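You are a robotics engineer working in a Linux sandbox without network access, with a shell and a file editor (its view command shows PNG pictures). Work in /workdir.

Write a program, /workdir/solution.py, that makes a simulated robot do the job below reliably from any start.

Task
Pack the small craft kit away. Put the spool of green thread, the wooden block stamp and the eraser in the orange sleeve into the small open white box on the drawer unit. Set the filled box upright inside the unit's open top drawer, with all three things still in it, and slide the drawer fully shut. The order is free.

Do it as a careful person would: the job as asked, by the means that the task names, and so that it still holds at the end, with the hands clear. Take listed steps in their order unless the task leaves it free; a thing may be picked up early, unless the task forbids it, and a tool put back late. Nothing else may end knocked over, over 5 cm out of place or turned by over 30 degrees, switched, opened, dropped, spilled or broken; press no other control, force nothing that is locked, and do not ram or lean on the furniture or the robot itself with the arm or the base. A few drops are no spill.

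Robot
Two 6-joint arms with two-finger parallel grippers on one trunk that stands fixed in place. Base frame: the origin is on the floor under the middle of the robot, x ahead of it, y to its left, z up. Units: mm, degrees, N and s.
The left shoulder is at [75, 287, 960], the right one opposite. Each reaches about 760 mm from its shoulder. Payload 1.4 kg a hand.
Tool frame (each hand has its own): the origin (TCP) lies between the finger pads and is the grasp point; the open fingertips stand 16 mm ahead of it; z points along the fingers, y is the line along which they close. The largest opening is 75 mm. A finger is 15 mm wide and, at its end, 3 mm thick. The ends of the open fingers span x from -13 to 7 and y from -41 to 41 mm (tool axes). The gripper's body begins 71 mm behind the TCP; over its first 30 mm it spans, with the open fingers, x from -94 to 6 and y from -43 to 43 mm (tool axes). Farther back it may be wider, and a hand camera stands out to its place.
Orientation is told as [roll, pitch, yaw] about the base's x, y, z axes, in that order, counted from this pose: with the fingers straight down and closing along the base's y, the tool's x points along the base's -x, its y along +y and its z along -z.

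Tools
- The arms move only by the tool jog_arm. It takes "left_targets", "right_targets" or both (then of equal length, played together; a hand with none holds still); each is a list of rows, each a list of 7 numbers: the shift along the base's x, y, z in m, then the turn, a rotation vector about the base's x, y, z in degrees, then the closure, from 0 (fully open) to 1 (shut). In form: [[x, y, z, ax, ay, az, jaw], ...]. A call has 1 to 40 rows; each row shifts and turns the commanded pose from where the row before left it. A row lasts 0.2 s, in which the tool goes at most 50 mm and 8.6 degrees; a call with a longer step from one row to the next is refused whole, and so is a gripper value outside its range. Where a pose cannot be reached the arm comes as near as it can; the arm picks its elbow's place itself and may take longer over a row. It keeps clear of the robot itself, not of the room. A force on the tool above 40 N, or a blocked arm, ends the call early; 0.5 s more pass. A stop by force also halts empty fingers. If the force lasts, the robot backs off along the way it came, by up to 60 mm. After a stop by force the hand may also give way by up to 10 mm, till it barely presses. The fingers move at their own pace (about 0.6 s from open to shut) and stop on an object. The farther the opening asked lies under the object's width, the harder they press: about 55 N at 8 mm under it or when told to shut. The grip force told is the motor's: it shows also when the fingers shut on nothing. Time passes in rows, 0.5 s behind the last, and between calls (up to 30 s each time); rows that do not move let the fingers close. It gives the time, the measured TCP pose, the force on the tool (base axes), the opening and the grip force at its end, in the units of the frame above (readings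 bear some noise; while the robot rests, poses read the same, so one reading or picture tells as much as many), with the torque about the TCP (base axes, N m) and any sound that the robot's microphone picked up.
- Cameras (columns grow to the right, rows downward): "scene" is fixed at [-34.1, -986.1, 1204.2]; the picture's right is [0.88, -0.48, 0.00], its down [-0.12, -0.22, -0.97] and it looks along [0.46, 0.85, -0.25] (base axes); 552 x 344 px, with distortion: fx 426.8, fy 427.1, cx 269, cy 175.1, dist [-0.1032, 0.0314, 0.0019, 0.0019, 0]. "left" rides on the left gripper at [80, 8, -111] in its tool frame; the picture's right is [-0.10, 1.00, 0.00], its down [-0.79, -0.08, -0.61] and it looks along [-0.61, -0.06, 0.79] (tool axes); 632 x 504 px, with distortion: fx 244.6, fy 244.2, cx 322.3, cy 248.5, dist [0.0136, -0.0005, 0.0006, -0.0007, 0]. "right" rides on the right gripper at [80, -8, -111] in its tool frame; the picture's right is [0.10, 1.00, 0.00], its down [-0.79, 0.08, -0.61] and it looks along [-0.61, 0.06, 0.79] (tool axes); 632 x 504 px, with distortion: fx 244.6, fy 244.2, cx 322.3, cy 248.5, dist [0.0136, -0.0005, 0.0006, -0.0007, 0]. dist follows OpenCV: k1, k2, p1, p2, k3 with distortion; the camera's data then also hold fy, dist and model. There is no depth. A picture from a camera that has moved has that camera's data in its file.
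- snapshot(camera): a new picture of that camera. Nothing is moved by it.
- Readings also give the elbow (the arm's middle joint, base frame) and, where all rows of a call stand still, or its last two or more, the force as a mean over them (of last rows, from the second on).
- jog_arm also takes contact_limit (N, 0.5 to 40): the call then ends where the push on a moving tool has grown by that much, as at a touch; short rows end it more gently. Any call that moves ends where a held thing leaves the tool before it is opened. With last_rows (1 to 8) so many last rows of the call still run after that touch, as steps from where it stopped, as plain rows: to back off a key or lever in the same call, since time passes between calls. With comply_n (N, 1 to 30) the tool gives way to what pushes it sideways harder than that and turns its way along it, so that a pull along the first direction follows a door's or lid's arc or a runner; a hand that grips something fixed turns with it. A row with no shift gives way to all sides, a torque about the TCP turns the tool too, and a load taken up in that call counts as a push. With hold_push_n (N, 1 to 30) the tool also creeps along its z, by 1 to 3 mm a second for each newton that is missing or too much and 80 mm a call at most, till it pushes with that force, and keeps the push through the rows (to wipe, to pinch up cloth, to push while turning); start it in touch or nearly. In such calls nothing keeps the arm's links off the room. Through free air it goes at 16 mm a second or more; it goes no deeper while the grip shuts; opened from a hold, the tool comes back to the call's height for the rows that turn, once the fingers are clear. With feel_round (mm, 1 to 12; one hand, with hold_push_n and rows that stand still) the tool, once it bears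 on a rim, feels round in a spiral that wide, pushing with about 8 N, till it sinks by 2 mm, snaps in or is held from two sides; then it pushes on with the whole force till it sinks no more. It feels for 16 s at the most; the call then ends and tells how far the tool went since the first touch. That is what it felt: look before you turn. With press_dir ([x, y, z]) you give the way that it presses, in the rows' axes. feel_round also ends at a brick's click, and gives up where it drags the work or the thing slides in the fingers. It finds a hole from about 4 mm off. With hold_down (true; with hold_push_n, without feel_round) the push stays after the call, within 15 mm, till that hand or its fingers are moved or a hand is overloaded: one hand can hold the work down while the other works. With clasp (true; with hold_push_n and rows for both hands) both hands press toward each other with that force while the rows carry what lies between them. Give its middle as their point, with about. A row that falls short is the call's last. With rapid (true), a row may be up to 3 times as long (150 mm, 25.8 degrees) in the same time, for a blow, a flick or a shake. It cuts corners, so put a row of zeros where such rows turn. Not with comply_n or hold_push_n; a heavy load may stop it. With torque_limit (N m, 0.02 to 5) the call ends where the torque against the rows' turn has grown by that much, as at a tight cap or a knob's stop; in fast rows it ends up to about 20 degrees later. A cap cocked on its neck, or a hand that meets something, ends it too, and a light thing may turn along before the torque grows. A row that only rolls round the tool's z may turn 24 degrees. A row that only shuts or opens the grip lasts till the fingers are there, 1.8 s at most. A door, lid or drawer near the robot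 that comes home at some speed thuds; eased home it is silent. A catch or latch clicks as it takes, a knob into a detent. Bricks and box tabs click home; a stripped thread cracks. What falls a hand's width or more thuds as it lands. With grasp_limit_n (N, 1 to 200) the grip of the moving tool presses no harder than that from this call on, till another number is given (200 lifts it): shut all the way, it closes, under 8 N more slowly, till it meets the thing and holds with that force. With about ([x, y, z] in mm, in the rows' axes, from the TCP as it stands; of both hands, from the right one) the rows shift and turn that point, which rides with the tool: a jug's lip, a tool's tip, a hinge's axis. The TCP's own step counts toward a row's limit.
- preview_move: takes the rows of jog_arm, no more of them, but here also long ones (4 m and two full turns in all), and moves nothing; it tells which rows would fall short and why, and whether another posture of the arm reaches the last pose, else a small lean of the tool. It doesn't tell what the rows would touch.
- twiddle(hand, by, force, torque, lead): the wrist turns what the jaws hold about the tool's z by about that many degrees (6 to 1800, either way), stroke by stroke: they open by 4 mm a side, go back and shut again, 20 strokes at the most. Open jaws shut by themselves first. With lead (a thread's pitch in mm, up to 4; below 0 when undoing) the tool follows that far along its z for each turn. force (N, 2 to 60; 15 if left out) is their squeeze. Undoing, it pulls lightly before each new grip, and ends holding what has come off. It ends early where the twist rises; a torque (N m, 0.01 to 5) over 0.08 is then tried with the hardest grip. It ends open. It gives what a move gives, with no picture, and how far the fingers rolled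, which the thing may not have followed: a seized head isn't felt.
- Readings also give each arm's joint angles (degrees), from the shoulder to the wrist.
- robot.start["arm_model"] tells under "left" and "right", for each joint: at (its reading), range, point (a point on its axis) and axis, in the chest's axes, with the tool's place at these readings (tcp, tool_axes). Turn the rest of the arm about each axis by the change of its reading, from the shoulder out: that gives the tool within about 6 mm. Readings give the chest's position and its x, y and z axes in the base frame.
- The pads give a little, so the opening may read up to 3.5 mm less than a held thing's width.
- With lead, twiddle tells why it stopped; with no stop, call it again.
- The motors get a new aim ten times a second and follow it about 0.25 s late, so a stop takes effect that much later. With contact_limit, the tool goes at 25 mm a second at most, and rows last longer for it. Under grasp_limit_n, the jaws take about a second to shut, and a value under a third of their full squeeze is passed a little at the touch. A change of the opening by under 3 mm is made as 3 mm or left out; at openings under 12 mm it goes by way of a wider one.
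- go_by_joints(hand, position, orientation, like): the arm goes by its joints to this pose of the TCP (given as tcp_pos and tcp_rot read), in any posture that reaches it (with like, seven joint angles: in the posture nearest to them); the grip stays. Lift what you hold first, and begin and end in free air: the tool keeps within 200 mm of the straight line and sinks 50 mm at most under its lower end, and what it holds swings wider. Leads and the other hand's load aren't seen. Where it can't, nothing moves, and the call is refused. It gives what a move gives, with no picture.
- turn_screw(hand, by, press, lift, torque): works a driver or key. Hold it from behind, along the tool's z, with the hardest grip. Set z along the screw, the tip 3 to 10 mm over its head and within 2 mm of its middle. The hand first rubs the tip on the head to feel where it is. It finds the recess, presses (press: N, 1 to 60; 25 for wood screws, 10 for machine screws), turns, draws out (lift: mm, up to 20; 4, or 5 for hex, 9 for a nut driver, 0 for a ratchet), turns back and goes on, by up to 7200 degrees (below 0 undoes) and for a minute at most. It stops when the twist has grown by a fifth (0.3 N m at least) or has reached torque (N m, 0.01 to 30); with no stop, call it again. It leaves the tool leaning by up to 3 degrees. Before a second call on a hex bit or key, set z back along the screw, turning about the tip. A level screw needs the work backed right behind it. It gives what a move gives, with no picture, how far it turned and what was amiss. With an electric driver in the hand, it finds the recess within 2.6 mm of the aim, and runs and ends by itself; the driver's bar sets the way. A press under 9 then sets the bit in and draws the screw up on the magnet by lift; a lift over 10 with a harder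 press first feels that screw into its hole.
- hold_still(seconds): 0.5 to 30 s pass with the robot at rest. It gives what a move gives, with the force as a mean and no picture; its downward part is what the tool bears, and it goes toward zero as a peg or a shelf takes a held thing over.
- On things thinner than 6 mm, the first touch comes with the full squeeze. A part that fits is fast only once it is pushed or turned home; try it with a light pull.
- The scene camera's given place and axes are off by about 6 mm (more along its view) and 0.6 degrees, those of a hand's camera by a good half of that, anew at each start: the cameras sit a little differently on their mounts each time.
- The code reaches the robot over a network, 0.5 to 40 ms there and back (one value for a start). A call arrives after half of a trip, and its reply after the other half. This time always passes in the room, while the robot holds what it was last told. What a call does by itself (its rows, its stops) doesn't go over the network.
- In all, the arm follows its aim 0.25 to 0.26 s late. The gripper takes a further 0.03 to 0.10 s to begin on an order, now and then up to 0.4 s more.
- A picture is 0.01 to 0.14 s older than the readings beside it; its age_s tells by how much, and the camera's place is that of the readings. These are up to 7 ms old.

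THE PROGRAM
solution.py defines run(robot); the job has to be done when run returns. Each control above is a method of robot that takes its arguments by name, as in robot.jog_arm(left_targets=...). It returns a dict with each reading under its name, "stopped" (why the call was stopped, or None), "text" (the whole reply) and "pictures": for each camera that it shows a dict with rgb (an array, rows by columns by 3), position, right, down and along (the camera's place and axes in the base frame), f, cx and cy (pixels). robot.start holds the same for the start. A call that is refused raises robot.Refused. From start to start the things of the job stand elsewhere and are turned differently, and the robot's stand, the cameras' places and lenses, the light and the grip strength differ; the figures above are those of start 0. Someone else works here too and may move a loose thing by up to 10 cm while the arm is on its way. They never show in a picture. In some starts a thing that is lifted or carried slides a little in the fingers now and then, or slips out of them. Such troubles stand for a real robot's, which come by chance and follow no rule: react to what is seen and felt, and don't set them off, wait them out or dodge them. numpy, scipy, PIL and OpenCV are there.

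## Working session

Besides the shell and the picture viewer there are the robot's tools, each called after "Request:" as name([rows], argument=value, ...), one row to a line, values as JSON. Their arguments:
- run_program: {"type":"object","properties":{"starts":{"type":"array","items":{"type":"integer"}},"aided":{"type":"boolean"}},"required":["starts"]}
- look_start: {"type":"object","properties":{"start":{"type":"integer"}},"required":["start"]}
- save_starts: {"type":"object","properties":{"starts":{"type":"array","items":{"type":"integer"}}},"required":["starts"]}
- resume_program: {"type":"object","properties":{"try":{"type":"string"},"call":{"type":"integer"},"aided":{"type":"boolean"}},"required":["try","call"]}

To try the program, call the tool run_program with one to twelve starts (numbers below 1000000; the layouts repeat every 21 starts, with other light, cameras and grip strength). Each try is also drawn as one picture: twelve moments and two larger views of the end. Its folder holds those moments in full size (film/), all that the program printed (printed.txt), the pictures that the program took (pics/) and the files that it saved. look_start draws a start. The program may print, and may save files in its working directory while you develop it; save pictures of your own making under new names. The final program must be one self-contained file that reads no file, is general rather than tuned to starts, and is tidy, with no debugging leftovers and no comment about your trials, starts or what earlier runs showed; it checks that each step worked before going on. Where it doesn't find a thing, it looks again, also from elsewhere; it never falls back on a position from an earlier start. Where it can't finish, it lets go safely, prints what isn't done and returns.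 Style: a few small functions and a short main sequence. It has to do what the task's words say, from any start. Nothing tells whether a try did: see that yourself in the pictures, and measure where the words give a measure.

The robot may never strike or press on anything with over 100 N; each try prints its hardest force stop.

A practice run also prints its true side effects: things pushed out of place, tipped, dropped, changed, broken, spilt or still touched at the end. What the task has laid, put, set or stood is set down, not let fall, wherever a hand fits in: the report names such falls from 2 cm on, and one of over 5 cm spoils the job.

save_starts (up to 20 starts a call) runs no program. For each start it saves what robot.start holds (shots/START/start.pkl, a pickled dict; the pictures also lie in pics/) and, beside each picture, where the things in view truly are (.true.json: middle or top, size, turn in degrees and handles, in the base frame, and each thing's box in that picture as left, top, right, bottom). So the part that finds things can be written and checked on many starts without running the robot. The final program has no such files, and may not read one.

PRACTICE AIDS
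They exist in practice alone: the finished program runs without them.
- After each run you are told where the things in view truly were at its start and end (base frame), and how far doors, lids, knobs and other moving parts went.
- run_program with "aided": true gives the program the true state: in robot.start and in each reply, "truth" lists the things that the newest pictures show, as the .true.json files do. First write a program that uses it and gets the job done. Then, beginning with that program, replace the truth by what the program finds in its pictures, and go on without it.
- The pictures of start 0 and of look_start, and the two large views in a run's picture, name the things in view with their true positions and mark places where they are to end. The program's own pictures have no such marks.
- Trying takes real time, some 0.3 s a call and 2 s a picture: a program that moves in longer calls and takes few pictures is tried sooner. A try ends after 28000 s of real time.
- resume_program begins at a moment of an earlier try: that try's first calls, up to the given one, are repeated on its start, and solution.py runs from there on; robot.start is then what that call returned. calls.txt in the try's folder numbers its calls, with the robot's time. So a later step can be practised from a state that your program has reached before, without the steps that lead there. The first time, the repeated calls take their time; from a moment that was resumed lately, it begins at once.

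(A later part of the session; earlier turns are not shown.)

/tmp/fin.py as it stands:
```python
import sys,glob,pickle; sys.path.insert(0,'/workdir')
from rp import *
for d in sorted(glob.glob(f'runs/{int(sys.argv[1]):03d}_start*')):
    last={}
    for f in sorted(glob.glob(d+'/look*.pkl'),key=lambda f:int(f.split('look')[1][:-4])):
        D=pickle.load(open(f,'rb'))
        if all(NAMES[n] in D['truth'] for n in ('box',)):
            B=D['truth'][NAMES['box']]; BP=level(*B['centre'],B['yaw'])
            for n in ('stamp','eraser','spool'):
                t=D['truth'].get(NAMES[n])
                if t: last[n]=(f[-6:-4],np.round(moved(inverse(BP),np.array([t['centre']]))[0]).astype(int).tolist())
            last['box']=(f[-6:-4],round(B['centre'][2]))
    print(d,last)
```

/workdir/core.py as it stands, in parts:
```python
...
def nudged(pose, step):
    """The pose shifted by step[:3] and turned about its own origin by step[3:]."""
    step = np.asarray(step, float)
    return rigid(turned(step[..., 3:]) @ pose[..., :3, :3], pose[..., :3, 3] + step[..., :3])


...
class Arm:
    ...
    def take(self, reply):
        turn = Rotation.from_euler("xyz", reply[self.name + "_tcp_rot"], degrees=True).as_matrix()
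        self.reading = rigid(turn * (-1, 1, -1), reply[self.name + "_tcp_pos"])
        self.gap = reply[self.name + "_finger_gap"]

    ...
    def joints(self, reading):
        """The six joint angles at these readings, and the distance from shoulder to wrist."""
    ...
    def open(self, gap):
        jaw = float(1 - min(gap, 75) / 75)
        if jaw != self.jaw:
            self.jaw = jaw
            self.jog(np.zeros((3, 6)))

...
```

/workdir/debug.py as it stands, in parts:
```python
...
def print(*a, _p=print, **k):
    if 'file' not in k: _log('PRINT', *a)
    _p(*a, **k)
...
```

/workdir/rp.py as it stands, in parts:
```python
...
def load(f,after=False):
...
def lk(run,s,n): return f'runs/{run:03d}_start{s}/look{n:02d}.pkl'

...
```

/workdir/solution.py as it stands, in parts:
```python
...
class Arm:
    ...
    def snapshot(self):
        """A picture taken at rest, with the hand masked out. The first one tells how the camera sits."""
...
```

Request:
run_program(starts=[422,423,424,425,426,427,428,429,430,431,432,433], aided=true)

```text
start 422: the program ran to its end; ended at 267 s after 137 calls; force stops 0; side effects: none; picture: runs/043_start422/film.png
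truly, at the start (base frame, mm): thread spool middle [720.0, 467.0, 801.0], turned -62.0 degrees; storage box middle [528.0, 498.0, 802.0], turned 100.0 degrees; wood block stamp middle [557.0, 307.0, 793.0], turned 154.0 degrees; eraser middle [479.0, 617.0, 786.0], turned -158.0 degrees; top craft drawer unit drawer inside top [439.0, 326.0, 649.0], turned -45.0 degrees; top craft drawer unit drawer middle [381.0, 267.0, 680.0], slid to 240.0 (shut 0.0, open 335.0); punch plunger middle [629.0, 21.0, 800.0], slid to -0.0 (shut 0.0, open 16.0); punch lever middle [651.0, 43.0, 808.0], turned to -9.0 degrees (shut -9.0, open 2.0)
truly, at the end (base frame, mm): top craft drawer unit drawer middle [550.0, 437.0, 680.0], slid to -0.0 (shut 0.0, open 335.0); punch plunger middle [629.0, 21.0, 800.0], slid to -0.0 (shut 0.0, open 16.0); punch lever middle [651.0, 43.0, 808.0], turned to -9.0 degrees (shut -9.0, open 2.0); circle punch middle [651.0, 43.0, 784.0], turned -45.0 degrees
truly, parts that move: top craft drawer unit drawer slides from 0 (shut) to 335 (open) mm: 240 at the start, 0 to 240 on the way, -0 at the end; punch plunger slides from 0 (shut) to 16 (open) mm: -0 at the start, -0 to -0 on the way, -0 at the end; punch lever turns from -9 (shut) to 2 (open) degrees: -9 at the start, -9 to -9 on the way, -9 at the end; second craft drawer unit drawer slides from 0 (shut) to 335 (open) mm: 0 at the start, 0 to 0 on the way, 0 at the end; stapler arm turns from 0 (shut) to 9 (open) degrees: -0 at the start, -0 to -0 on the way, -0 at the end; press roller turns from 0 (shut) to 360 (open) degrees: 0 at the start, 0 to 0 on the way, 0 at the end; third craft drawer unit drawer slides from 0 (shut) to 335 (open) mm: 0 at the start, 0 to 0 on the way, 0 at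 the end; press crank turns from 0 (shut) to 360 (open) degrees: 0 at the start, 0 to 0 on the way, 0 at the end
The kit is packed away.

start 423: the program ran to its end; ended at 433 s after 241 calls; force stops 0; side effects: none; picture: runs/043_start423/film.png
truly, at the start (base frame, mm): thread spool middle [804.0, -103.0, 801.0], turned 154.0 degrees; storage box middle [604.0, -7.0, 802.0], turned -81.0 degrees; wood block stamp middle [735.0, -127.0, 793.0], turned -157.0 degrees; eraser middle [667.0, 144.0, 786.0], turned -57.0 degrees; top craft drawer unit drawer inside top [491.0, 20.0, 649.0], turned -90.0 degrees; top craft drawer unit drawer middle [408.0, 20.0, 680.0], slid to 240.0 (shut 0.0, open 335.0); punch plunger middle [409.0, -330.0, 800.0], slid to -0.0 (shut 0.0, open 16.0); punch lever middle [441.0, -330.0, 808.0], turned to -9.0 degrees (shut -9.0, open 2.0); circle punch middle [441.0, -330.0, 784.0], turned -90.0 degrees
truly, at the end (base frame, mm): top craft drawer unit drawer middle [648.0, 20.0, 680.0], slid to -0.0 (shut 0.0, open 335.0); punch lever middle [441.0, -330.0, 808.0], turned to -9.0 degrees (shut -9.0, open 2.0); circle punch middle [441.0, -330.0, 784.0], turned -90.0 degrees; orange card strip middle [425.0, -540.0, 760.0], its own corners [[357.0, -569.0, 760.0], [497.0, -556.0, 760.0], [493.0, -512.0, 760.0], [353.0, -524.0, 760.0]], 100% lying open
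truly, parts that move: top craft drawer unit drawer slides from 0 (shut) to 335 (open) mm: 240 at the start, -0 to 240 on the way, -0 at the end; punch plunger slides from 0 (shut) to 16 (open) mm: -0 at the start, -0 to -0 on the way, -0 at the end; punch lever turns from -9 (shut) to 2 (open) degrees: -9 at the start, -9 to -9 on the way, -9 at the end; press crank turns from 0 (shut) to 360 (open) degrees: 0 at the start, 0 to 0 on the way, 0 at the end; stapler arm turns from 0 (shut) to 9 (open) degrees: -0 at the start, -0 to -0 on the way, -0 at the end; press roller turns from 0 (shut) to 360 (open) degrees: 0 at the start, 0 to 0 on the way, 0 at the end; third craft drawer unit drawer slides from 0 (shut) to 335 (open) mm: 0 at the start, 0 to 0 on the way, 0 at the end; second craft drawer unit drawer slides from 0 (shut) to 335 (open) mm: 0 at the start, 0 to 0 on the way, 0 at the end
Starting afresh: the right arm stopped: stopped in row 8 (right hand): the held thing left the tool; the commanded pose is now the measured one
The kit is packed away.

start 424: the program ran to its end; ended at 566 s after 345 calls; force stops 1, the hardest at 40 N; side effects: none; picture: runs/043_start424/film.png
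truly, at the start (base frame, mm): thread spool middle [709.0, -176.0, 801.0], turned 94.0 degrees; storage box middle [678.0, -19.0, 802.0], turned -137.0 degrees; wood block stamp middle [616.0, -177.0, 793.0], turned 100.0 degrees; eraser middle [730.0, 96.0, 786.0], turned 169.0 degrees; top craft drawer unit drawer inside top [541.0, -30.0, 649.0], turned -90.0 degrees; top craft drawer unit drawer middle [458.0, -30.0, 680.0], slid to 240.0 (shut 0.0, open 335.0); punch plunger middle [459.0, -380.0, 800.0], slid to -0.0 (shut 0.0, open 16.0); punch lever middle [491.0, -380.0, 808.0], turned to -9.0 degrees (shut -9.0, open 2.0); circle punch middle [491.0, -380.0, 784.0], turned -90.0 degrees; orange card strip middle [475.0, -590.0, 760.0], its own corners [[407.0, -619.0, 760.0], [547.0, -606.0, 760.0], [543.0, -562.0, 760.0], [403.0, -574.0, 760.0]], 100% lying open; brown kraft card middle [485.0, -715.0, 760.0], its own corners [[408.0, -764.0, 760.0], [556.0, -771.0, 760.0], [562.0, -667.0, 760.0], [414.0, -659.0, 760.0]], 100% lying open; press crank middle [649.0, -535.0, 863.0], turned to 0.0 degrees (shut 0.0, open 360.0)
truly, at the end (base frame, mm): thread spool middle [693.0, 67.0, 674.0], turned 148.0 degrees; storage box middle [701.0, 31.0, 671.0], turned -88.0 degrees; wood block stamp middle [703.0, 25.0, 666.0], turned -87.0 degrees; eraser middle [707.0, 25.0, 686.0], turned -124.0 degrees; top craft drawer unit drawer middle [698.0, -30.0, 680.0], slid to -0.0 (shut 0.0, open 335.0); punch plunger middle [459.0, -380.0, 800.0], slid to -0.0 (shut 0.0, open 16.0); punch lever middle [491.0, -380.0, 808.0], turned to -9.0 degrees (shut -9.0, open 2.0); circle punch middle [491.0, -380.0, 784.0], turned -90.0 degrees
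truly, parts that move: top craft drawer unit drawer slides from 0 (shut) to 335 (open) mm: 240 at the start, -0 to 240 on the way, -0 at the end; punch plunger slides from 0 (shut) to 16 (open) mm: -0 at the start, -0 to -0 on the way, -0 at the end; punch lever turns from -9 (shut) to 2 (open) degrees: -9 at the start, -9 to -9 on the way, -9 at the end; press crank turns from 0 (shut) to 360 (open) degrees: 0 at the start, 0 to 0 on the way, 0 at the end; press roller turns from 0 (shut) to 360 (open) degrees: 0 at the start, 0 to 0 on the way, 0 at the end; stapler arm turns from 0 (shut) to 9 (open) degrees: -0 at the start, -0 to -0 on the way, -0 at the end
Starting afresh: something is in the right hand's way
Starting afresh: something is in the right hand's way
Starting afresh: the left arm stopped: stopped in row 2 (left hand): the force on the tool passed its limit at 40 N (the readings are from after the stop); the commanded pose is now the measured one
The kit is packed away.

start 425: the program ran to its end; ended at 311 s after 185 calls; force stops 0; side effects: none; picture: runs/043_start425/film.png
truly, at the start (base frame, mm): thread spool middle [542.0, 338.0, 801.0], turned 122.0 degrees; storage box middle [629.0, 503.0, 802.0], turned -150.0 degrees; wood block stamp middle [643.0, 304.0, 793.0], turned 157.0 degrees; eraser middle [524.0, 575.0, 786.0], turned 41.0 degrees; top craft drawer unit drawer inside top [439.0, 326.0, 649.0], turned -45.0 degrees; top craft drawer unit drawer middle [381.0, 267.0, 680.0], slid to 240.0 (shut 0.0, open 335.0); punch plunger middle [629.0, 21.0, 800.0], slid to -0.0 (shut 0.0, open 16.0); punch lever middle [651.0, 43.0, 808.0], turned to -9.0 degrees (shut -9.0, open 2.0)
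truly, at the end (base frame, mm): top craft drawer unit drawer middle [550.0, 437.0, 680.0], slid to -0.0 (shut 0.0, open 335.0); punch plunger middle [629.0, 21.0, 800.0], slid to -0.0 (shut 0.0, open 16.0); punch lever middle [651.0, 43.0, 808.0], turned to -9.0 degrees (shut -9.0, open 2.0); circle punch middle [651.0, 43.0, 784.0], turned -45.0 degrees; orange card strip middle [788.0, -117.0, 760.0], its own corners [[761.0, -185.0, 760.0], [851.0, -78.0, 760.0], [816.0, -49.0, 760.0], [726.0, -156.0, 760.0]], 100% lying open
truly, parts that move: top craft drawer unit drawer slides from 0 (shut) to 335 (open) mm: 240 at the start, 0 to 240 on the way, -0 at the end; punch plunger slides from 0 (shut) to 16 (open) mm: -0 at the start, -0 to -0 on the way, -0 at the end; punch lever turns from -9 (shut) to 2 (open) degrees: -9 at the start, -9 to -9 on the way, -9 at the end; second craft drawer unit drawer slides from 0 (shut) to 335 (open) mm: 0 at the start, 0 to 0 on the way, 0 at the end; press crank turns from 0 (shut) to 360 (open) degrees: 0 at the start, 0 to 0 on the way, 0 at the end; press roller turns from 0 (shut) to 360 (open) degrees: 0 at the start, 0 to 0 on the way, 0 at the end; stapler arm turns from 0 (shut) to 9 (open) degrees: -0 at the start, -0 to -0 on the way, -0 at the end; third craft drawer unit drawer slides from 0 (shut) to 335 (open) mm: 0 at the start, 0 to 0 on the way, 0 at the end
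The kit is packed away.

start 426: the program ran to its end; ended at 289 s after 148 calls; force stops 0; side effects: none; picture: runs/043_start426/film.png
truly, at the start (base frame, mm): thread spool middle [683.0, 511.0, 801.0], turned -115.0 degrees; storage box middle [506.0, 486.0, 802.0], turned 36.0 degrees; wood block stamp middle [626.0, 314.0, 793.0], turned -91.0 degrees; eraser middle [433.0, 535.0, 786.0], turned 48.0 degrees; top craft drawer unit drawer inside top [439.0, 326.0, 649.0], turned -45.0 degrees; top craft drawer unit drawer middle [381.0, 267.0, 680.0], slid to 240.0 (shut 0.0, open 335.0); punch plunger middle [629.0, 21.0, 800.0], slid to -0.0 (shut 0.0, open 16.0); punch lever middle [651.0, 43.0, 808.0], turned to -9.0 degrees (shut -9.0, open 2.0)
truly, at the end (base frame, mm): top craft drawer unit drawer middle [550.0, 437.0, 680.0], slid to -0.0 (shut 0.0, open 335.0); punch plunger middle [629.0, 21.0, 800.0], slid to -0.0 (shut 0.0, open 16.0); punch lever middle [651.0, 43.0, 808.0], turned to -9.0 degrees (shut -9.0, open 2.0)
truly, parts that move: top craft drawer unit drawer slides from 0 (shut) to 335 (open) mm: 240 at the start, -0 to 240 on the way, -0 at the end; punch plunger slides from 0 (shut) to 16 (open) mm: -0 at the start, -0 to -0 on the way, -0 at the end; punch lever turns from -9 (shut) to 2 (open) degrees: -9 at the start, -9 to -9 on the way, -9 at the end; second craft drawer unit drawer slides from 0 (shut) to 335 (open) mm: 0 at the start, 0 to 0 on the way, 0 at the end; third craft drawer unit drawer slides from 0 (shut) to 335 (open) mm: 0 at the start, 0 to 0 on the way, 0 at the end; stapler arm turns from 0 (shut) to 9 (open) degrees: -0 at the start, -0 to -0 on the way, -0 at the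 end; press crank turns from 0 (shut) to 360 (open) degrees: 0 at the start, 0 to 0 on the way, 0 at the end; press roller turns from 0 (shut) to 360 (open) degrees: 0 at the start, 0 to 0 on the way, 0 at the end
The kit is packed away.

start 427: the program ran to its end; ended at 508 s after 313 calls; force stops 0; side effects: none; picture: runs/043_start427/film.png
truly, at the start (base frame, mm): thread spool middle [734.0, -218.0, 801.0], turned -173.0 degrees; storage box middle [707.0, -48.0, 802.0], turned -6.0 degrees; wood block stamp middle [734.0, -148.0, 793.0], turned 160.0 degrees; eraser middle [683.0, 158.0, 786.0], turned -176.0 degrees; top craft drawer unit drawer inside top [591.0, -30.0, 649.0], turned -90.0 degrees; top craft drawer unit drawer middle [508.0, -30.0, 680.0], slid to 240.0 (shut 0.0, open 335.0); punch plunger middle [509.0, -380.0, 800.0], slid to -0.0 (shut 0.0, open 16.0); punch lever middle [541.0, -380.0, 808.0], turned to -9.0 degrees (shut -9.0, open 2.0); orange card strip middle [525.0, -590.0, 760.0], its own corners [[457.0, -619.0, 760.0], [597.0, -606.0, 760.0], [593.0, -562.0, 760.0], [453.0, -574.0, 760.0]], 100% lying open; circle punch middle [541.0, -380.0, 784.0], turned -90.0 degrees; brown kraft card middle [535.0, -715.0, 760.0], its own corners [[458.0, -764.0, 760.0], [606.0, -771.0, 760.0], [612.0, -667.0, 760.0], [464.0, -659.0, 760.0]], 100% lying open
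truly, at the end (base frame, mm): thread spool middle [819.0, 9.0, 674.0], turned -1.0 degrees; storage box middle [787.0, 22.0, 671.0], turned 87.0 degrees; wood block stamp middle [776.0, 23.0, 666.0], turned -79.0 degrees; eraser middle [784.0, 22.0, 686.0], turned -126.0 degrees; top craft drawer unit drawer middle [748.0, -30.0, 680.0], slid to -0.0 (shut 0.0, open 335.0); punch plunger middle [509.0, -380.0, 800.0], slid to -0.0 (shut 0.0, open 16.0); punch lever middle [541.0, -380.0, 808.0], turned to -9.0 degrees (shut -9.0, open 2.0); circle punch middle [541.0, -380.0, 784.0], turned -90.0 degrees
truly, parts that move: top craft drawer unit drawer slides from 0 (shut) to 335 (open) mm: 240 at the start, -0 to 240 on the way, -0 at the end; punch plunger slides from 0 (shut) to 16 (open) mm: -0 at the start, -0 to -0 on the way, -0 at the end; punch lever turns from -9 (shut) to 2 (open) degrees: -9 at the start, -9 to -9 on the way, -9 at the end; press crank turns from 0 (shut) to 360 (open) degrees: 0 at the start, 0 to 0 on the way, 0 at the end; press roller turns from 0 (shut) to 360 (open) degrees: 0 at the start, 0 to 0 on the way, 0 at the end; stapler arm turns from 0 (shut) to 9 (open) degrees: -0 at the start, -0 to -0 on the way, -0 at the end; second craft drawer unit drawer slides from 0 (shut) to 335 (open) mm: 0 at the start, 0 to 0 on the way, 0 at the end; embossing folder cover turns from 0 (shut) to 99 (open) degrees: -0 at the start, -0 to -0 on the way, -0 at the end
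The kit is packed away.

start 428: the program ran to its end; ended at 282 s after 167 calls; force stops 0; side effects: none; picture: runs/043_start428/film.png
truly, at the start (base frame, mm): thread spool middle [731.0, -181.0, 801.0], turned 126.0 degrees; storage box middle [637.0, -27.0, 802.0], turned -163.0 degrees; wood block stamp middle [500.0, -44.0, 793.0], turned 89.0 degrees; eraser middle [552.0, 132.0, 786.0], turned -132.0 degrees; top craft drawer unit drawer inside top [441.0, -30.0, 649.0], turned -90.0 degrees; top craft drawer unit drawer middle [358.0, -30.0, 680.0], slid to 240.0 (shut 0.0, open 335.0); punch plunger middle [359.0, -380.0, 800.0], slid to -0.0 (shut 0.0, open 16.0); punch lever middle [391.0, -380.0, 808.0], turned to -9.0 degrees (shut -9.0, open 2.0); circle punch middle [391.0, -380.0, 784.0], turned -90.0 degrees; orange card strip middle [375.0, -590.0, 760.0], its own corners [[307.0, -619.0, 760.0], [447.0, -606.0, 760.0], [443.0, -562.0, 760.0], [303.0, -574.0, 760.0]], 100% lying open; press crank middle [549.0, -535.0, 863.0], turned to 0.0 degrees (shut 0.0, open 360.0); brown kraft card middle [385.0, -715.0, 760.0], its own corners [[308.0, -764.0, 760.0], [456.0, -771.0, 760.0], [462.0, -667.0, 760.0], [314.0, -659.0, 760.0]], 100% lying open
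truly, at the end (base frame, mm): storage box middle [598.0, 13.0, 671.0], turned -105.0 degrees; wood block stamp middle [593.0, -5.0, 666.0], turned 76.0 degrees; eraser middle [592.0, -3.0, 686.0], turned -103.0 degrees; top craft drawer unit drawer middle [598.0, -30.0, 680.0], slid to -0.0 (shut 0.0, open 335.0); punch plunger middle [359.0, -380.0, 800.0], slid to -0.0 (shut 0.0, open 16.0); punch lever middle [391.0, -380.0, 808.0], turned to -9.0 degrees (shut -9.0, open 2.0); circle punch middle [391.0, -380.0, 784.0], turned -90.0 degrees; press crank middle [549.0, -535.0, 863.0], turned to 0.0 degrees (shut 0.0, open 360.0); orange card strip middle [375.0, -590.0, 760.0], its own corners [[307.0, -619.0, 760.0], [447.0, -606.0, 760.0], [443.0, -562.0, 760.0], [303.0, -574.0, 760.0]], 100% lying open
truly, parts that move: top craft drawer unit drawer slides from 0 (shut) to 335 (open) mm: 240 at the start, -0 to 240 on the way, -0 at the end; punch plunger slides from 0 (shut) to 16 (open) mm: -0 at the start, -0 to -0 on the way, -0 at the end; punch lever turns from -9 (shut) to 2 (open) degrees: -9 at the start, -9 to -9 on the way, -9 at the end; press crank turns from 0 (shut) to 360 (open) degrees: 0 at the start, 0 to 0 on the way, 0 at the end; stapler arm turns from 0 (shut) to 9 (open) degrees: -0 at the start, -0 to -0 on the way, -0 at the end; press roller turns from 0 (shut) to 360 (open) degrees: 0 at the start, 0 to 0 on the way, 0 at the end
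The kit is packed away.

start 429: the program ran to its end; ended at 390 s after 216 calls; force stops 0; side effects: none; picture: runs/043_start429/film.png
truly, at the start (base frame, mm): thread spool middle [674.0, -242.0, 801.0], turned -93.0 degrees; storage box middle [715.0, -45.0, 802.0], turned 158.0 degrees; wood block stamp middle [566.0, -253.0, 793.0], turned 32.0 degrees; eraser middle [618.0, 72.0, 786.0], turned 15.0 degrees; top craft drawer unit drawer inside top [491.0, -80.0, 649.0], turned -90.0 degrees; top craft drawer unit drawer middle [408.0, -80.0, 680.0], slid to 240.0 (shut 0.0, open 335.0); punch plunger middle [409.0, -430.0, 800.0], slid to -0.0 (shut 0.0, open 16.0); punch lever middle [441.0, -430.0, 808.0], turned to -9.0 degrees (shut -9.0, open 2.0); circle punch middle [441.0, -430.0, 784.0], turned -90.0 degrees; orange card strip middle [425.0, -640.0, 760.0], its own corners [[357.0, -669.0, 760.0], [497.0, -656.0, 760.0], [493.0, -612.0, 760.0], [353.0, -624.0, 760.0]], 100% lying open; press crank middle [599.0, -585.0, 863.0], turned to 0.0 degrees (shut 0.0, open 360.0); brown kraft card middle [435.0, -765.0, 760.0], its own corners [[358.0, -814.0, 760.0], [506.0, -821.0, 760.0], [512.0, -717.0, 760.0], [364.0, -709.0, 760.0]], 100% lying open
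truly, at the end (base frame, mm): thread spool middle [666.0, -148.0, 667.0], turned 135.0 degrees; storage box middle [663.0, -113.0, 671.0], turned 136.0 degrees; wood block stamp middle [630.0, -111.0, 666.0], turned -46.0 degrees; eraser middle [645.0, -109.0, 686.0], turned -105.0 degrees; top craft drawer unit drawer middle [648.0, -80.0, 680.0], slid to -0.0 (shut 0.0, open 335.0); punch plunger middle [409.0, -430.0, 800.0], slid to -0.0 (shut 0.0, open 16.0); punch lever middle [441.0, -430.0, 808.0], turned to -9.0 degrees (shut -9.0, open 2.0); circle punch middle [441.0, -430.0, 784.0], turned -90.0 degrees
truly, parts that move: top craft drawer unit drawer slides from 0 (shut) to 335 (open) mm: 240 at the start, -0 to 240 on the way, -0 at the end; punch plunger slides from 0 (shut) to 16 (open) mm: -0 at the start, -0 to -0 on the way, -0 at the end; punch lever turns from -9 (shut) to 2 (open) degrees: -9 at the start, -9 to -9 on the way, -9 at the end; press crank turns from 0 (shut) to 360 (open) degrees: 0 at the start, 0 to 0 on the way, 0 at the end; second craft drawer unit drawer slides from 0 (shut) to 335 (open) mm: 0 at the start, 0 to 0 on the way, 0 at the end; press roller turns from 0 (shut) to 360 (open) degrees: 0 at the start, 0 to 0 on the way, 0 at the end; stapler arm turns from 0 (shut) to 9 (open) degrees: -0 at the start, -0 to -0 on the way, -0 at the end; third craft drawer unit drawer slides from 0 (shut) to 335 (open) mm: 0 at the start, 0 to 0 on the way, 0 at the end
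The kit is packed away.

start 430: the program ran to its end; ended at 254 s after 142 calls; force stops 0; side effects: none; picture: runs/043_start430/film.png
truly, at the start (base frame, mm): thread spool middle [733.0, 442.0, 801.0], turned 102.0 degrees; storage box middle [424.0, 490.0, 802.0], turned 142.0 degrees; wood block stamp middle [626.0, 268.0, 793.0], turned 162.0 degrees; eraser middle [504.0, 579.0, 786.0], turned 74.0 degrees; top craft drawer unit drawer inside top [439.0, 326.0, 649.0], turned -45.0 degrees; top craft drawer unit drawer middle [381.0, 267.0, 680.0], slid to 240.0 (shut 0.0, open 335.0); punch plunger middle [629.0, 21.0, 800.0], slid to -0.0 (shut 0.0, open 16.0); punch lever middle [651.0, 43.0, 808.0], turned to -9.0 degrees (shut -9.0, open 2.0)
truly, at the end (base frame, mm): top craft drawer unit drawer middle [550.0, 437.0, 680.0], slid to -0.0 (shut 0.0, open 335.0); punch plunger middle [629.0, 21.0, 800.0], slid to -0.0 (shut 0.0, open 16.0); punch lever middle [651.0, 43.0, 808.0], turned to -9.0 degrees (shut -9.0, open 2.0); circle punch middle [651.0, 43.0, 784.0], turned -45.0 degrees
truly, parts that move: top craft drawer unit drawer slides from 0 (shut) to 335 (open) mm: 240 at the start, -0 to 240 on the way, -0 at the end; punch plunger slides from 0 (shut) to 16 (open) mm: -0 at the start, -0 to -0 on the way, -0 at the end; punch lever turns from -9 (shut) to 2 (open) degrees: -9 at the start, -9 to -9 on the way, -9 at the end; second craft drawer unit drawer slides from 0 (shut) to 335 (open) mm: 0 at the start, 0 to 0 on the way, 0 at the end; stapler arm turns from 0 (shut) to 9 (open) degrees: -0 at the start, -0 to -0 on the way, -0 at the end; press roller turns from 0 (shut) to 360 (open)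 degrees: 0 at the start, 0 to 0 on the way, 0 at the end; press crank turns from 0 (shut) to 360 (open) degrees: 0 at the start, 0 to 0 on the way, 0 at the end; third craft drawer unit drawer slides from 0 (shut) to 335 (open) mm: 0 at the start, 0 to 0 on the way, 0 at the end
The kit is packed away.

start 431: the program ran to its end; ended at 473 s after 250 calls; force stops 0; side effects: none; picture: runs/043_start431/film.png
truly, at the start (base frame, mm): thread spool middle [733.0, -34.0, 801.0], turned 111.0 degrees; storage box middle [609.0, -72.0, 802.0], turned 108.0 degrees; wood block stamp middle [641.0, -193.0, 793.0], turned -6.0 degrees; eraser middle [689.0, 88.0, 786.0], turned -5.0 degrees; top craft drawer unit drawer inside top [491.0, -30.0, 649.0], turned -90.0 degrees; top craft drawer unit drawer middle [408.0, -30.0, 680.0], slid to 240.0 (shut 0.0, open 335.0); punch plunger middle [409.0, -380.0, 800.0], slid to -0.0 (shut 0.0, open 16.0); punch lever middle [441.0, -380.0, 808.0], turned to -9.0 degrees (shut -9.0, open 2.0); circle punch middle [441.0, -380.0, 784.0], turned -90.0 degrees
truly, at the end (base frame, mm): thread spool middle [649.0, 36.0, 674.0], turned 140.0 degrees; storage box middle [637.0, -1.0, 671.0], turned -90.0 degrees; wood block stamp middle [633.0, -19.0, 666.0], turned 106.0 degrees; eraser middle [635.0, -24.0, 686.0], turned -84.0 degrees; top craft drawer unit drawer middle [648.0, -30.0, 680.0], slid to -0.0 (shut 0.0, open 335.0); punch plunger middle [409.0, -380.0, 800.0], slid to -0.0 (shut 0.0, open 16.0); punch lever middle [441.0, -380.0, 808.0], turned to -9.0 degrees (shut -9.0, open 2.0); circle punch middle [441.0, -380.0, 784.0], turned -90.0 degrees; orange card strip middle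 [425.0, -590.0, 760.0], its own corners [[357.0, -619.0, 760.0], [497.0, -606.0, 760.0], [493.0, -562.0, 760.0], [353.0, -574.0, 760.0]], 100% lying open; press crank middle [599.0, -535.0, 863.0], turned to 0.0 degrees (shut 0.0, open 360.0)
truly, parts that move: top craft drawer unit drawer slides from 0 (shut) to 335 (open) mm: 240 at the start, -0 to 240 on the way, -0 at the end; punch plunger slides from 0 (shut) to 16 (open) mm: -0 at the start, -0 to -0 on the way, -0 at the end; punch lever turns from -9 (shut) to 2 (open) degrees: -9 at the start, -9 to -9 on the way, -9 at the end; press crank turns from 0 (shut) to 360 (open) degrees: 0 at the start, 0 to 0 on the way, 0 at the end; press roller turns from 0 (shut) to 360 (open) degrees: 0 at the start, 0 to 0 on the way, 0 at the end; stapler arm turns from 0 (shut) to 9 (open) degrees: -0 at the start, -0 to -0 on the way, -0 at the end; third craft drawer unit drawer slides from 0 (shut) to 335 (open) mm: 0 at the start, 0 to 0 on the way, 0 at the end
The kit is packed away.

start 432: the program ran to its end; ended at 698 s after 360 calls; force stops 0; side effects: none; picture: runs/043_start432/film.png
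truly, at the start (base frame, mm): thread spool middle [766.0, -74.0, 801.0], turned -90.0 degrees; storage box middle [785.0, 52.0, 802.0], turned -41.0 degrees; wood block stamp middle [606.0, -146.0, 793.0], turned -30.0 degrees; eraser middle [631.0, 60.0, 786.0], turned -119.0 degrees; top craft drawer unit drawer inside top [541.0, -30.0, 649.0], turned -90.0 degrees; top craft drawer unit drawer middle [458.0, -30.0, 680.0], slid to 240.0 (shut 0.0, open 335.0); punch plunger middle [459.0, -380.0, 800.0], slid to -0.0 (shut 0.0, open 16.0); punch lever middle [491.0, -380.0, 808.0], turned to -9.0 degrees (shut -9.0, open 2.0); circle punch middle [491.0, -380.0, 784.0], turned -90.0 degrees; orange card strip middle [475.0, -590.0, 760.0], its own corners [[407.0, -619.0, 760.0], [547.0, -606.0, 760.0], [543.0, -562.0, 760.0], [403.0, -574.0, 760.0]], 100% lying open; press crank middle [649.0, -535.0, 863.0], turned to 0.0 degrees (shut 0.0, open 360.0); brown kraft card middle [485.0, -715.0, 760.0], its own corners [[408.0, -764.0, 760.0], [556.0, -771.0, 760.0], [562.0, -667.0, 760.0], [414.0, -659.0, 760.0]], 100% lying open
truly, at the end (base frame, mm): thread spool middle [736.0, -47.0, 674.0], turned 169.0 degrees; storage box middle [723.0, -76.0, 671.0], turned -105.0 degrees; wood block stamp middle [721.0, -104.0, 666.0], turned -106.0 degrees; eraser middle [727.0, -102.0, 686.0], turned 115.0 degrees; top craft drawer unit drawer middle [698.0, -30.0, 680.0], slid to -0.0 (shut 0.0, open 335.0); punch plunger middle [459.0, -380.0, 800.0], slid to -0.0 (shut 0.0, open 16.0); punch lever middle [491.0, -380.0, 808.0], turned to -9.0 degrees (shut -9.0, open 2.0); circle punch middle [491.0, -380.0, 784.0], turned -90.0 degrees
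truly, parts that move: top craft drawer unit drawer slides from 0 (shut) to 335 (open) mm: 240 at the start, -0 to 240 on the way, -0 at the end; punch plunger slides from 0 (shut) to 16 (open) mm: -0 at the start, -0 to -0 on the way, -0 at the end; punch lever turns from -9 (shut) to 2 (open) degrees: -9 at the start, -9 to -9 on the way, -9 at the end; press crank turns from 0 (shut) to 360 (open) degrees: 0 at the start, 0 to 0 on the way, 0 at the end; second craft drawer unit drawer slides from 0 (shut) to 335 (open) mm: 0 at the start, 0 to 0 on the way, 0 at the end; third craft drawer unit drawer slides from 0 (shut) to 335 (open) mm: 0 at the start, 0 to 0 on the way, 0 at the end; stapler arm turns from 0 (shut) to 9 (open) degrees: -0 at the start, -0 to -0 on the way, -0 at the end; press roller turns from 0 (shut) to 360 (open) degrees: 0 at the start, 0 to 0 on the way, 0 at the end
Starting afresh: no room for the box
The kit is packed away.

start 433: the program ran to its end; ended at 390 s after 221 calls; force stops 0; side effects: none; picture: runs/043_start433/film.png
truly, at the start (base frame, mm): thread spool middle [752.0, -222.0, 801.0], turned -177.0 degrees; storage box middle [680.0, -113.0, 802.0], turned 172.0 degrees; wood block stamp middle [599.0, -235.0, 793.0], turned 8.0 degrees; eraser middle [672.0, 55.0, 786.0], turned -121.0 degrees; top craft drawer unit drawer inside top [491.0, -80.0, 649.0], turned -90.0 degrees; top craft drawer unit drawer middle [408.0, -80.0, 680.0], slid to 240.0 (shut 0.0, open 335.0); punch plunger middle [409.0, -430.0, 800.0], slid to -0.0 (shut 0.0, open 16.0); punch lever middle [441.0, -430.0, 808.0], turned to -9.0 degrees (shut -9.0, open 2.0); circle punch middle [441.0, -430.0,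 784.0], turned -90.0 degrees
truly, at the end (base frame, mm): thread spool middle [629.0, -54.0, 674.0], turned 25.0 degrees; storage box middle [648.0, -25.0, 671.0], turned -89.0 degrees; wood block stamp middle [643.0, -2.0, 666.0], turned 165.0 degrees; eraser middle [647.0, 1.0, 686.0], turned -18.0 degrees; top craft drawer unit drawer middle [648.0, -80.0, 680.0], slid to 0.0 (shut 0.0, open 335.0); punch plunger middle [409.0, -430.0, 800.0], slid to -0.0 (shut 0.0, open 16.0); punch lever middle [441.0, -430.0, 808.0], turned to -9.0 degrees (shut -9.0, open 2.0); circle punch middle [441.0, -430.0, 784.0], turned -90.0 degrees
truly, parts that move: top craft drawer unit drawer slides from 0 (shut) to 335 (open) mm: 240 at the start, -0 to 240 on the way, 0 at the end; punch plunger slides from 0 (shut) to 16 (open) mm: -0 at the start, -0 to -0 on the way, -0 at the end; punch lever turns from -9 (shut) to 2 (open) degrees: -9 at the start, -9 to -9 on the way, -9 at the end; second craft drawer unit drawer slides from 0 (shut) to 335 (open) mm: 0 at the start, 0 to 0 on the way, 0 at the end; third craft drawer unit drawer slides from 0 (shut) to 335 (open) mm: 0 at the start, 0 to 0 on the way, 0 at the end; press roller turns from 0 (shut) to 360 (open) degrees: 0 at the start, 0 to 0 on the way, 0 at the end; stapler arm turns from 0 (shut) to 9 (open) degrees: -0 at the start, -0 to -0 on the way, -0 at the end; press crank turns from 0 (shut) to 360 (open) degrees: 0 at the start, 0 to 0 on the way, 0 at the end
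The kit is packed away.
```

```bash
cd /workdir; python /tmp/fin.py 43; grep -n "PRINT\|CARRY\|DRAG" runs/043_start424/log.txt | cut -c1-170; grep -B14 -A3 "force on the tool passed" runs/043_start424/log.txt | head -24 | cut -c1-330
```

```text
runs/043_start422 {'stamp': ('25', [-19, 1, -5]), 'eraser': ('25', [-21, -2, 15]), 'spool': ('25', [34, 6, 3]), 'box': ('25', 671)}
runs/043_start423 {'stamp': ('41', [-25, 4, -5]), 'eraser': ('41', [-24, 5, 15]), 'spool': ('41', [25, 19, 3]), 'box': ('41', 671)}
runs/043_start424 {'stamp': ('53', [5, 2, -5]), 'eraser': ('53', [6, 6, 15]), 'spool': ('53', [-36, -7, 3]), 'box': ('53', 671)}
runs/043_start425 {'stamp': ('34', [12, -21, -5]), 'eraser': ('34', [29, -8, 15]), 'spool': ('34', [-39, 5, 3]), 'box': ('34', 671)}
runs/043_start426 {'stamp': ('26', [-1, 20, 7]), 'eraser': ('26', [-5, 16, -12]), 'spool': ('26', [9, -22, 3]), 'box': ('26', 671)}
runs/043_start427 {'stamp': ('52', [1, 11, -5]), 'eraser': ('52', [0, 3, 15]), 'spool': ('52', [-11, -33, 3]), 'box': ('52', 671)}
runs/043_start428 {'stamp': ('28', [19, -1, -5]), 'eraser': ('28', [17, -2, 15]), 'spool': ('28', [-34, 11, 3]), 'box': ('28', 671)}
runs/043_start429 {'stamp': ('37', [25, 21, -5]), 'eraser': ('37', [16, 10, 15]), 'spool': ('37', [-23, 22, -4]), 'box': ('37', 671)}
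runs/043_start430 {'stamp': ('26', [22, 4, -5]), 'eraser': ('26', [27, 3, 15]), 'spool': ('26', [-23, -14, 3]), 'box': ('26', 671)}
runs/043_start431 {'stamp': ('43', [18, -4, -5]), 'eraser': ('43', [23, -3, 15]), 'spool': ('43', [-37, 12, 3]), 'box': ('43', 671)}
runs/043_start432 {'stamp': ('58', [28, 5, -5]), 'eraser': ('58', [24, 11, 15]), 'spool': ('58', [-31, 5, 3]), 'box': ('58', 671)}
runs/043_start433 {'stamp': ('39', [-24, -6, -5]), 'eraser': ('39', [-26, -2, 15]), 'spool': ('39', [29, -21, 3]), 'box': ('39', 671)}
9:[   32|  78] CARRY box nearer right from (60,45,32 t50 h44) w3 gap31 g-1 to (44,39,32 t50 h30) v-20 c27
46:[   90| 158] CARRY stamp in_box right from (35,-155,16 t40 h-52) w32 gap75 g-6 to (58,-9,19 t40 h29) v-7 c7
89:[  154| 243] CARRY spool in_box right from (125,-145,30 t55 h-18) w28 gap56 g-1 to (112,19,33 t55 h28) v-1 c9
115:[  189| 282] PRINT Starting afresh: something is in the right hand's way
127:[  211| 323] CARRY spool in_box right from (123,-149,29 t50 h30) w28 gap56 g-1 to (104,21,33 t50 h30) v-5 c7
150:[  244| 355] PRINT Starting afresh: something is in the right hand's way
163:[  266| 387] CARRY spool nearer right from (124,-147,30 t45 h6) w28 gap56 g-2 to (34,-151,31 t45 h-11) v-7 c25
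193:[  309| 427] CARRY spool in_box right from (26,-151,34 t60 h18) w28 gap56 g-2 to (108,20,37 t60 h32) v-8 c5
224:[  350| 463] CARRY eraser in_box left from (130,131,16 t50 h-12) w22 gap50 g-2 to (56,-2,46 t50 h-10) v-6 c8
260:[  403| 500] CARRY box in_drawer left from (19,-28,33 t45 h-60) w3 gap31 g-1 to (-153,4,-98 t45 h-135) v-1 c17
278:[  429| 518] PRINT Starting afresh: the left arm stopped: stopped in row 2 (left hand): the force on the tool passed its limit at 40 N (the readings are from after th
291:[  454| 537] CARRY box in_drawer right from (92,-52,32 t45 h30) w3 gap19 g-3 to (-76,42,-98 t45 h90) v-3 c15
346:[  566| 613] PRINT The kit is packed away.
[  409| 505] LOOK 41 l (18,-25,81 t45 h-60) corr[ 0.7  2.7  3.1 -0.1 -0.2  0.1] box+[8 7 8](78,-1,22 y30)e(3,2,0 y1) sta-[5 8 4](75,-7,17 y33)e(3,0,-0 y2) era+[7 9 10](78,-11,36 y173)e(4,-0,-1 y1) spo+[7 9 6](110,23,24 y165)e(3,2,-1 y0) dr-240
[  411| 505]   #263 jog l n2 d[ 1.7 -2.5 -4.2] r1 -> [596.7 -72.4 869.2] F[-8.2  5.4  0. ] gap 30.9 
[  412| 506]   #264 jog l n3 d[  1.2   0.8 -20.8] r1 -> [596.4 -72.1 849.4] F[0.5 0.2 1.6] gap 30.9 
[  412| 506]  lower to (20,-28,58 t45 h-60) left [ 0.2 -0.7  1.1 -0.5 -0.1 -0.1]
[  414| 507]   #265 jog l n4 d[ -1.   -1.2 -23.6] r1 -> [596.9 -72.6 825.9] F[-11.5   6.6   1.3] gap 30.9 
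[  414| 507]  lower to (20,-28,33 t45 h-60) left [-0.3 -0.2 -0.4 -0.2 -0.2  0. ]
[  415| 509] LOOK 42 l (20,-30,32 t45 h-61) corr[-0.4 -2.  -0.8 -0.  -0.3 -0.1] box+[7 6 7](76,-1,22 y30)e(1,2,0 y1) sta-[0 -1 0](74,-6,17 y33)e(2,1,-0 y2) era-[5 7 5](77,-11,36 y173)e(3,0,-1 y1) spo-[7 6 4](108,24,24 y165)e(1,3,-1 y0) dr-240
[  417| 510]   #268 jog l n2 d[ 4.6  4.2 15.5] r2 -> [596.3 -69.9 822.4] F[ 9.4 -5.3 -1.1] gap 30.9 
[  418| 510]   #269 jog l n1 d[-4.7 -5.7  6. ] r1 -> [593.3 -71.8 825. ] F[ 4.6 -2.1 -2.1] gap 30.9 
[  418| 510]   #270 jog l n1 d[7.3 3.9 2.7] r2 -> [598.9 -71.4 830.7] F[14.1 -8.4 -2.2] gap 30.9 
[  420| 511]   #271 jog l n3 d[0. 0. 0.] r0 -> [598.7 -71.6 831.2] F[ 5.5 -4.   0.5] gap 2.4 
[  422| 513]   #272 jog l n9 d[-13.    3.4 100.2] r1 -> [582.  -63.8 909.2] F[ 3.6 -1.8 -3.7] gap 2.4 
[  423| 513]   #273 jog l n3 d[10.1  0.6 20.8] r4 -> [591.7 -66.2 936.7] F[ 4.1 -2.3 -2.2] gap 2.4 
[  429| 517]   #274 jog l n36 d[-179.1   30.9  -21.5] r76 -> [495.6 -57.4 940.3] F[-17.4   7.1  -9. ] gap 2.4 
[  429| 518]   #275 jog l n16 d[-81.5  25.7  -4.4] r25 -> [495.2 -55.4 917.3] F[-23.8  11.   -9.3] gap 2.4 stopped in row 2 (left hand): the force on the tool passed its limit at 40 N (the readings are from after the stop); the commanded pose is now the measured one
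[  429| 518] PRINT Starting afresh: the left arm stopped: stopped in row 2 (left hand): the force on the tool passed its limit at 40 N (the readings are from after the stop); the commanded pose is now the measured one
[  435| 522]   #277 jog l n22 d[101.7 -15.3   0.9] r51 -> [587.9 -66.1 923.3] F[-4.6  2.7 -2.7] gap 2.4 
[  436| 523]   #278 jog l n1 d[ 7.1 -1.   0.2] r2 -> [596.4 -69.9 926.3] F[-12.3   7.8  -3.8] gap 2.4 
[  437| 525] LOOK 43 l (15,-27,130 t47 h-60) corr[-5.1 -0.2 -2.4 -0.1  0.1 -0.3] box+[8 7 7](70,-1,114 y29)e(-0,-1,0 y-1) sta-(67,-6,108 y32)e(0,-2,-1 y1) era-(70,-10,128 y173)e(3,-1,-1 y-0) spo-(102,24,116 y164)e(2,0,-2 y0) dr-240
```

```bash
cd /workdir; python - <<'E'
import pickle,numpy as np
np.set_printoptions(precision=0,suppress=True,linewidth=200)
from rp import *
f=open('runs/043_start424/jogs.pkl','rb'); L=[]
while True:
    try: L.append(pickle.load(f))
    except EOFError: break
k,arm,d=load(lk(43,424,42),True)
for i,(n,kind,kw,r) in enumerate(L):
    if 272<=n<=277:
        print(n,kind,r['left_joint angles'],r['left_tcp_pos'],r['left_tcp_rot'],r['left_elbow'],'R',r['right_tcp_pos'],r['right_elbow'],r['left_contact_force'],r['left_ft_torque'])
        if n in (274,275):
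            arm.take(L[i-1][3]); p=arm.reading
            for j,row in enumerate(kw['left_targets']):
                p=nudged(p,np.r_[np.array(row[:3])*1000,row[3:6]])
                if j%4==0: a,l=arm.joints(p); print('    ',j,p[:3,3],a,round(float(l)))
E
grep -n "heard\|short" runs/043_start424/log.txt | head -5; ls runs/043_start424/film
```

```text
272 jog_arm [31.3, 65.4, 0.0, 28.5, 44.4, 71.0, -21.0] [582.0, -63.8, 909.2] [0.8, -45.1, -60.0] [282.0, 164.9, 1069.9] R [281.1, -277.6, 1033.8] [63.9, -299.8, 1224.1] [3.6, -1.8, -3.7] [-0.11, 0.07, -0.02]
273 jog_arm [31.1, 63.4, 0.0, 28.3, 42.1, 71.1, -21.0] [591.7, -66.2, 936.7] [4.2, -48.9, -62.2] [278.9, 167.9, 1078.2] R [281.1, -277.6, 1033.8] [63.9, -299.8, 1224.1] [4.1, -2.3, -2.2] [-0.06, 0.12, -0.03]
274 jog_arm [30.1, 63.4, 0.0, 23.2, 74.7, 43.9, -74.3] [495.6, -57.4, 940.3] [10.6, -48.0, -117.2] [281.9, 171.8, 1077.9] R [281.0, -277.6, 1033.8] [63.9, -299.8, 1224.1] [-17.4, 7.1, -9.0] [-0.38, -0.7, 0.03]
     0 [582.94 -66.8  949.67] [-30.91  61.98  14.45  58.21  22.21  24.27] 512
     4 [556.65 -62.07 944.56] [-30.43  57.02  23.71  59.07  29.63  34.38] 505
     8 [535.64 -58.64 943.08] [-30.23  55.63  25.5   63.91  34.99  43.78] 503
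     12 [519.2  -57.22 932.63] [-30.31  57.03  24.02  69.84  38.6   52.  ] 505
     16 [500.86 -56.33 930.48] [-30.69  58.33  21.09  77.42  41.5   60.82] 507
     20 [484.09 -53.52 929.6 ] [-30.99  60.81  15.73  86.74  43.58  70.14] 511
     24 [464.9  -49.24 932.41] [-31.47  61.8   12.56  95.32  44.81  79.75] 513
     28 [444.24 -43.83 939.68] [-32.14  60.64  12.74 102.24  45.11  89.37] 513
     32 [424.54 -37.14 934.22] [-32.98  61.09  12.7  108.93  44.05  98.71] 513
275 jog_arm [30.2, 65.7, 0.0, 23.4, 74.8, 44.5, -75.1] [495.2, -55.4, 917.3] [7.7, -47.2, -115.4] [285.0, 169.0, 1068.9] R [281.2, -277.8, 1033.7] [63.9, -299.8, 1224.1] [-23.8, 11.0, -9.3] [-0.25, -0.27, 0.0]
     0 [490.29 -55.66 949.11] [-30.32  62.38   9.21  90.53  45.93  76.33] 515
     4 [470.66 -49.65 942.79] [-31.06  61.99  10.15  96.58  45.4   84.2 ] 514
     8 [450.45 -43.32 938.5 ] [-31.79  61.6   11.11 102.63  44.86  92.07] 514
     12 [429.79 -36.76 936.25] [-32.52  61.19  12.12 108.65  44.3   99.95] 513
276 hold_still [30.1, 65.8, 0.0, 24.1, 74.5, 44.5, -75.1] [494.4, -55.1, 912.4] [6.9, -47.2, -114.8] [286.0, 169.0, 1068.1] R [281.2, -277.8, 1033.8] [63.9, -299.8, 1224.1] [-30.3, 14.6, -11.9] [-0.26, -0.39, 0.02]
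277 jog_arm [31.4, 64.2, 0.0, 29.0, 42.7, 71.7, -21.3] [587.9, -66.1, 923.3] [3.6, -47.0, -61.8] [280.2, 166.1, 1074.9] R [281.2, -277.8, 1033.8] [63.9, -299.8, 1224.1] [-4.6, 2.7, -2.7] [-0.01, 0.16, -0.06]
340:[  554| 608]   #340 jog r n10 d[12.   0.4  1.9] r1 -> [574.2 -26.6 757.6] F[-15.6  -6.6   2.9] gap 0.0  heard: click
00_0s.png
01_21s.png
02_50s.png
03_84s.png
04_107s.png
05_137s.png
06_171s.png
07_219s.png
08_272s.png
09_386s.png
10_478s.png
11_566s.png
```

```bash
cd /workdir; python - <<'E'
import pickle,numpy as np
f=open('runs/043_start424/jogs.pkl','rb'); L=[]
while True:
    try: L.append(pickle.load(f))
    except EOFError: break
rows=[kw for n,k,kw,r in L if n==274][0]['left_targets']
open('solution.py','w').write(f'''
rows={np.round(rows,5).tolist()}
def run(robot):
    print(robot.preview_move(left_targets=rows)["text"][:1500])
    for k in range(0,36,6):
        r=robot.jog_arm(left_targets=rows[k:k+6])
        print(k,r["left_joint angles"],r["left_tcp_pos"],r["left_contact_force"],r["stopped"],[l[:200] for l in r["text"].split("\\n") if "short" in l or "reach" in l or "limit" in l])
    robot.snapshot(camera="scene")
''')
E
```

```text
(no output)
```

Request:
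resume_program(try="043_start424", call=273)

```text
start 424: the program ran to its end; ended at 433 s after 8 calls; force stops 0; side effects: keepsake box is still touched; picture: runs/044_start424/film.png
truly, at the start (base frame, mm): thread spool middle [709.0, -176.0, 801.0], turned 94.0 degrees; storage box middle [678.0, -19.0, 802.0], turned -137.0 degrees; wood block stamp middle [616.0, -177.0, 793.0], turned 100.0 degrees; eraser middle [730.0, 96.0, 786.0], turned 169.0 degrees; top craft drawer unit drawer inside top [541.0, -30.0, 649.0], turned -90.0 degrees; top craft drawer unit drawer middle [458.0, -30.0, 680.0], slid to 240.0 (shut 0.0, open 335.0); punch plunger middle [459.0, -380.0, 800.0], slid to -0.0 (shut 0.0, open 16.0); punch lever middle [491.0, -380.0, 808.0], turned to -9.0 degrees (shut -9.0, open 2.0); circle punch middle [491.0, -380.0, 784.0], turned -90.0 degrees; orange card strip middle [475.0, -590.0, 760.0], its own corners [[407.0, -619.0, 760.0], [547.0, -606.0, 760.0], [543.0, -562.0, 760.0], [403.0, -574.0, 760.0]], 100% lying open; brown kraft card middle [485.0, -715.0, 760.0], its own corners [[408.0, -764.0, 760.0], [556.0, -771.0, 760.0], [562.0, -667.0, 760.0], [414.0, -659.0, 760.0]], 100% lying open; press crank middle [649.0, -535.0, 863.0], turned to 0.0 degrees (shut 0.0, open 360.0)
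truly, at the end (base frame, mm): thread spool middle [572.0, -95.0, 955.0], turned 27.0 degrees; storage box middle [537.0, -82.0, 945.0], turned 150.0 degrees; wood block stamp middle [533.0, -82.0, 939.0], turned 152.0 degrees; eraser middle [527.0, -84.0, 958.0], turned 112.0 degrees; top craft drawer unit drawer inside top [541.0, -30.0, 649.0], turned -90.0 degrees; top craft drawer unit drawer middle [458.0, -30.0, 680.0], slid to 240.0 (shut 0.0, open 335.0); punch plunger middle [459.0, -380.0, 800.0], slid to -0.0 (shut 0.0, open 16.0); punch lever middle [491.0, -380.0, 808.0], turned to -9.0 degrees (shut -9.0, open 2.0); circle punch middle [491.0, -380.0, 784.0], turned -90.0 degrees; second craft drawer unit drawer middle [698.0, -30.0, 557.0], slid to 0.0 (shut 0.0, open 335.0)
truly, parts that move: top craft drawer unit drawer slides from 0 (shut) to 335 (open) mm: 240 at the start, 240 to 240 on the way, 240 at the end; punch plunger slides from 0 (shut) to 16 (open) mm: -0 at the start, -0 to -0 on the way, -0 at the end; punch lever turns from -9 (shut) to 2 (open) degrees: -9 at the start, -9 to -9 on the way, -9 at the end; press crank turns from 0 (shut) to 360 (open) degrees: 0 at the start, 0 to 0 on the way, 0 at the end; second craft drawer unit drawer slides from 0 (shut) to 335 (open) mm: 0 at the start, 0 to 0 on the way, 0 at the end; third craft drawer unit drawer slides from 0 (shut) to 335 (open) mm: 0 at the start, 0 to 0 on the way, 0 at the end; press roller turns from 0 (shut) to 360 (open) degrees: 0 at the start, 0 to 0 on the way, 0 at the end; stapler arm turns from 0 (shut) to 9 (open) degrees: -0 at the start, -0 to -0 on the way, -0 at the end
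left hand would fall short: row 23, 29, 32 (row 23: the arm can't take that pose from this posture; short by 3.0 mm and 2.0 degrees; no clear posture reaches the last pose from here; it does with the tool turned by [2.0, -12.0, 9.0] degrees about the base axes)
0 [30.1, 56.4, 0.0, 36.6, 47.3, 57.8, -36.6] [551.6, -61.5, 954.6] [11.0, -6.7, 1.4] None []
6 [29.7, 55.8, 0.0, 36.1, 55.2, 51.3, -48.5] [527.2, -56.7, 955.5] [-4.6, 2.2, -1.8] None []
12 [29.8, 59.4, 0.0, 29.1, 68.4, 46.6, -62.0] [501.7, -52.6, 948.8] [4.5, -2.5, -0.2] None []
18 [30.0, 66.4, 0.0, 18.8, 77.5, 44.0, -74.2] [495.5, -55.7, 932.0] [-2.4, 0.3, -6.4] None ['left hand out of reach, approached as far as the arm can: row 6 (row 6: joint 4 at its end (1 is at the shoulder); short by 4.0 mm and 2.0 degrees)']
24 [30.6, 61.7, 0.0, 21.9, 76.4, 43.2, -84.1] [495.5, -63.8, 963.2] [4.4, -6.3, -2.8] None ['left hand out of reach, approached as far as the arm can: row 5 (row 5: joint 4 at its end (1 is at the shoulder); short by 4.0 mm and 2.0 degrees)']
30 [30.9, 60.0, 0.0, 27.5, 79.1, 43.2, -88.4] [477.0, -56.1, 948.5] [8.7, -6.1, -2.7] None ['left hand out of reach, approached as far as the arm can: row 3 (row 3: joint 4 at its end (1 is at the shoulder); short by 4.0 mm and 2.0 degrees)']
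```

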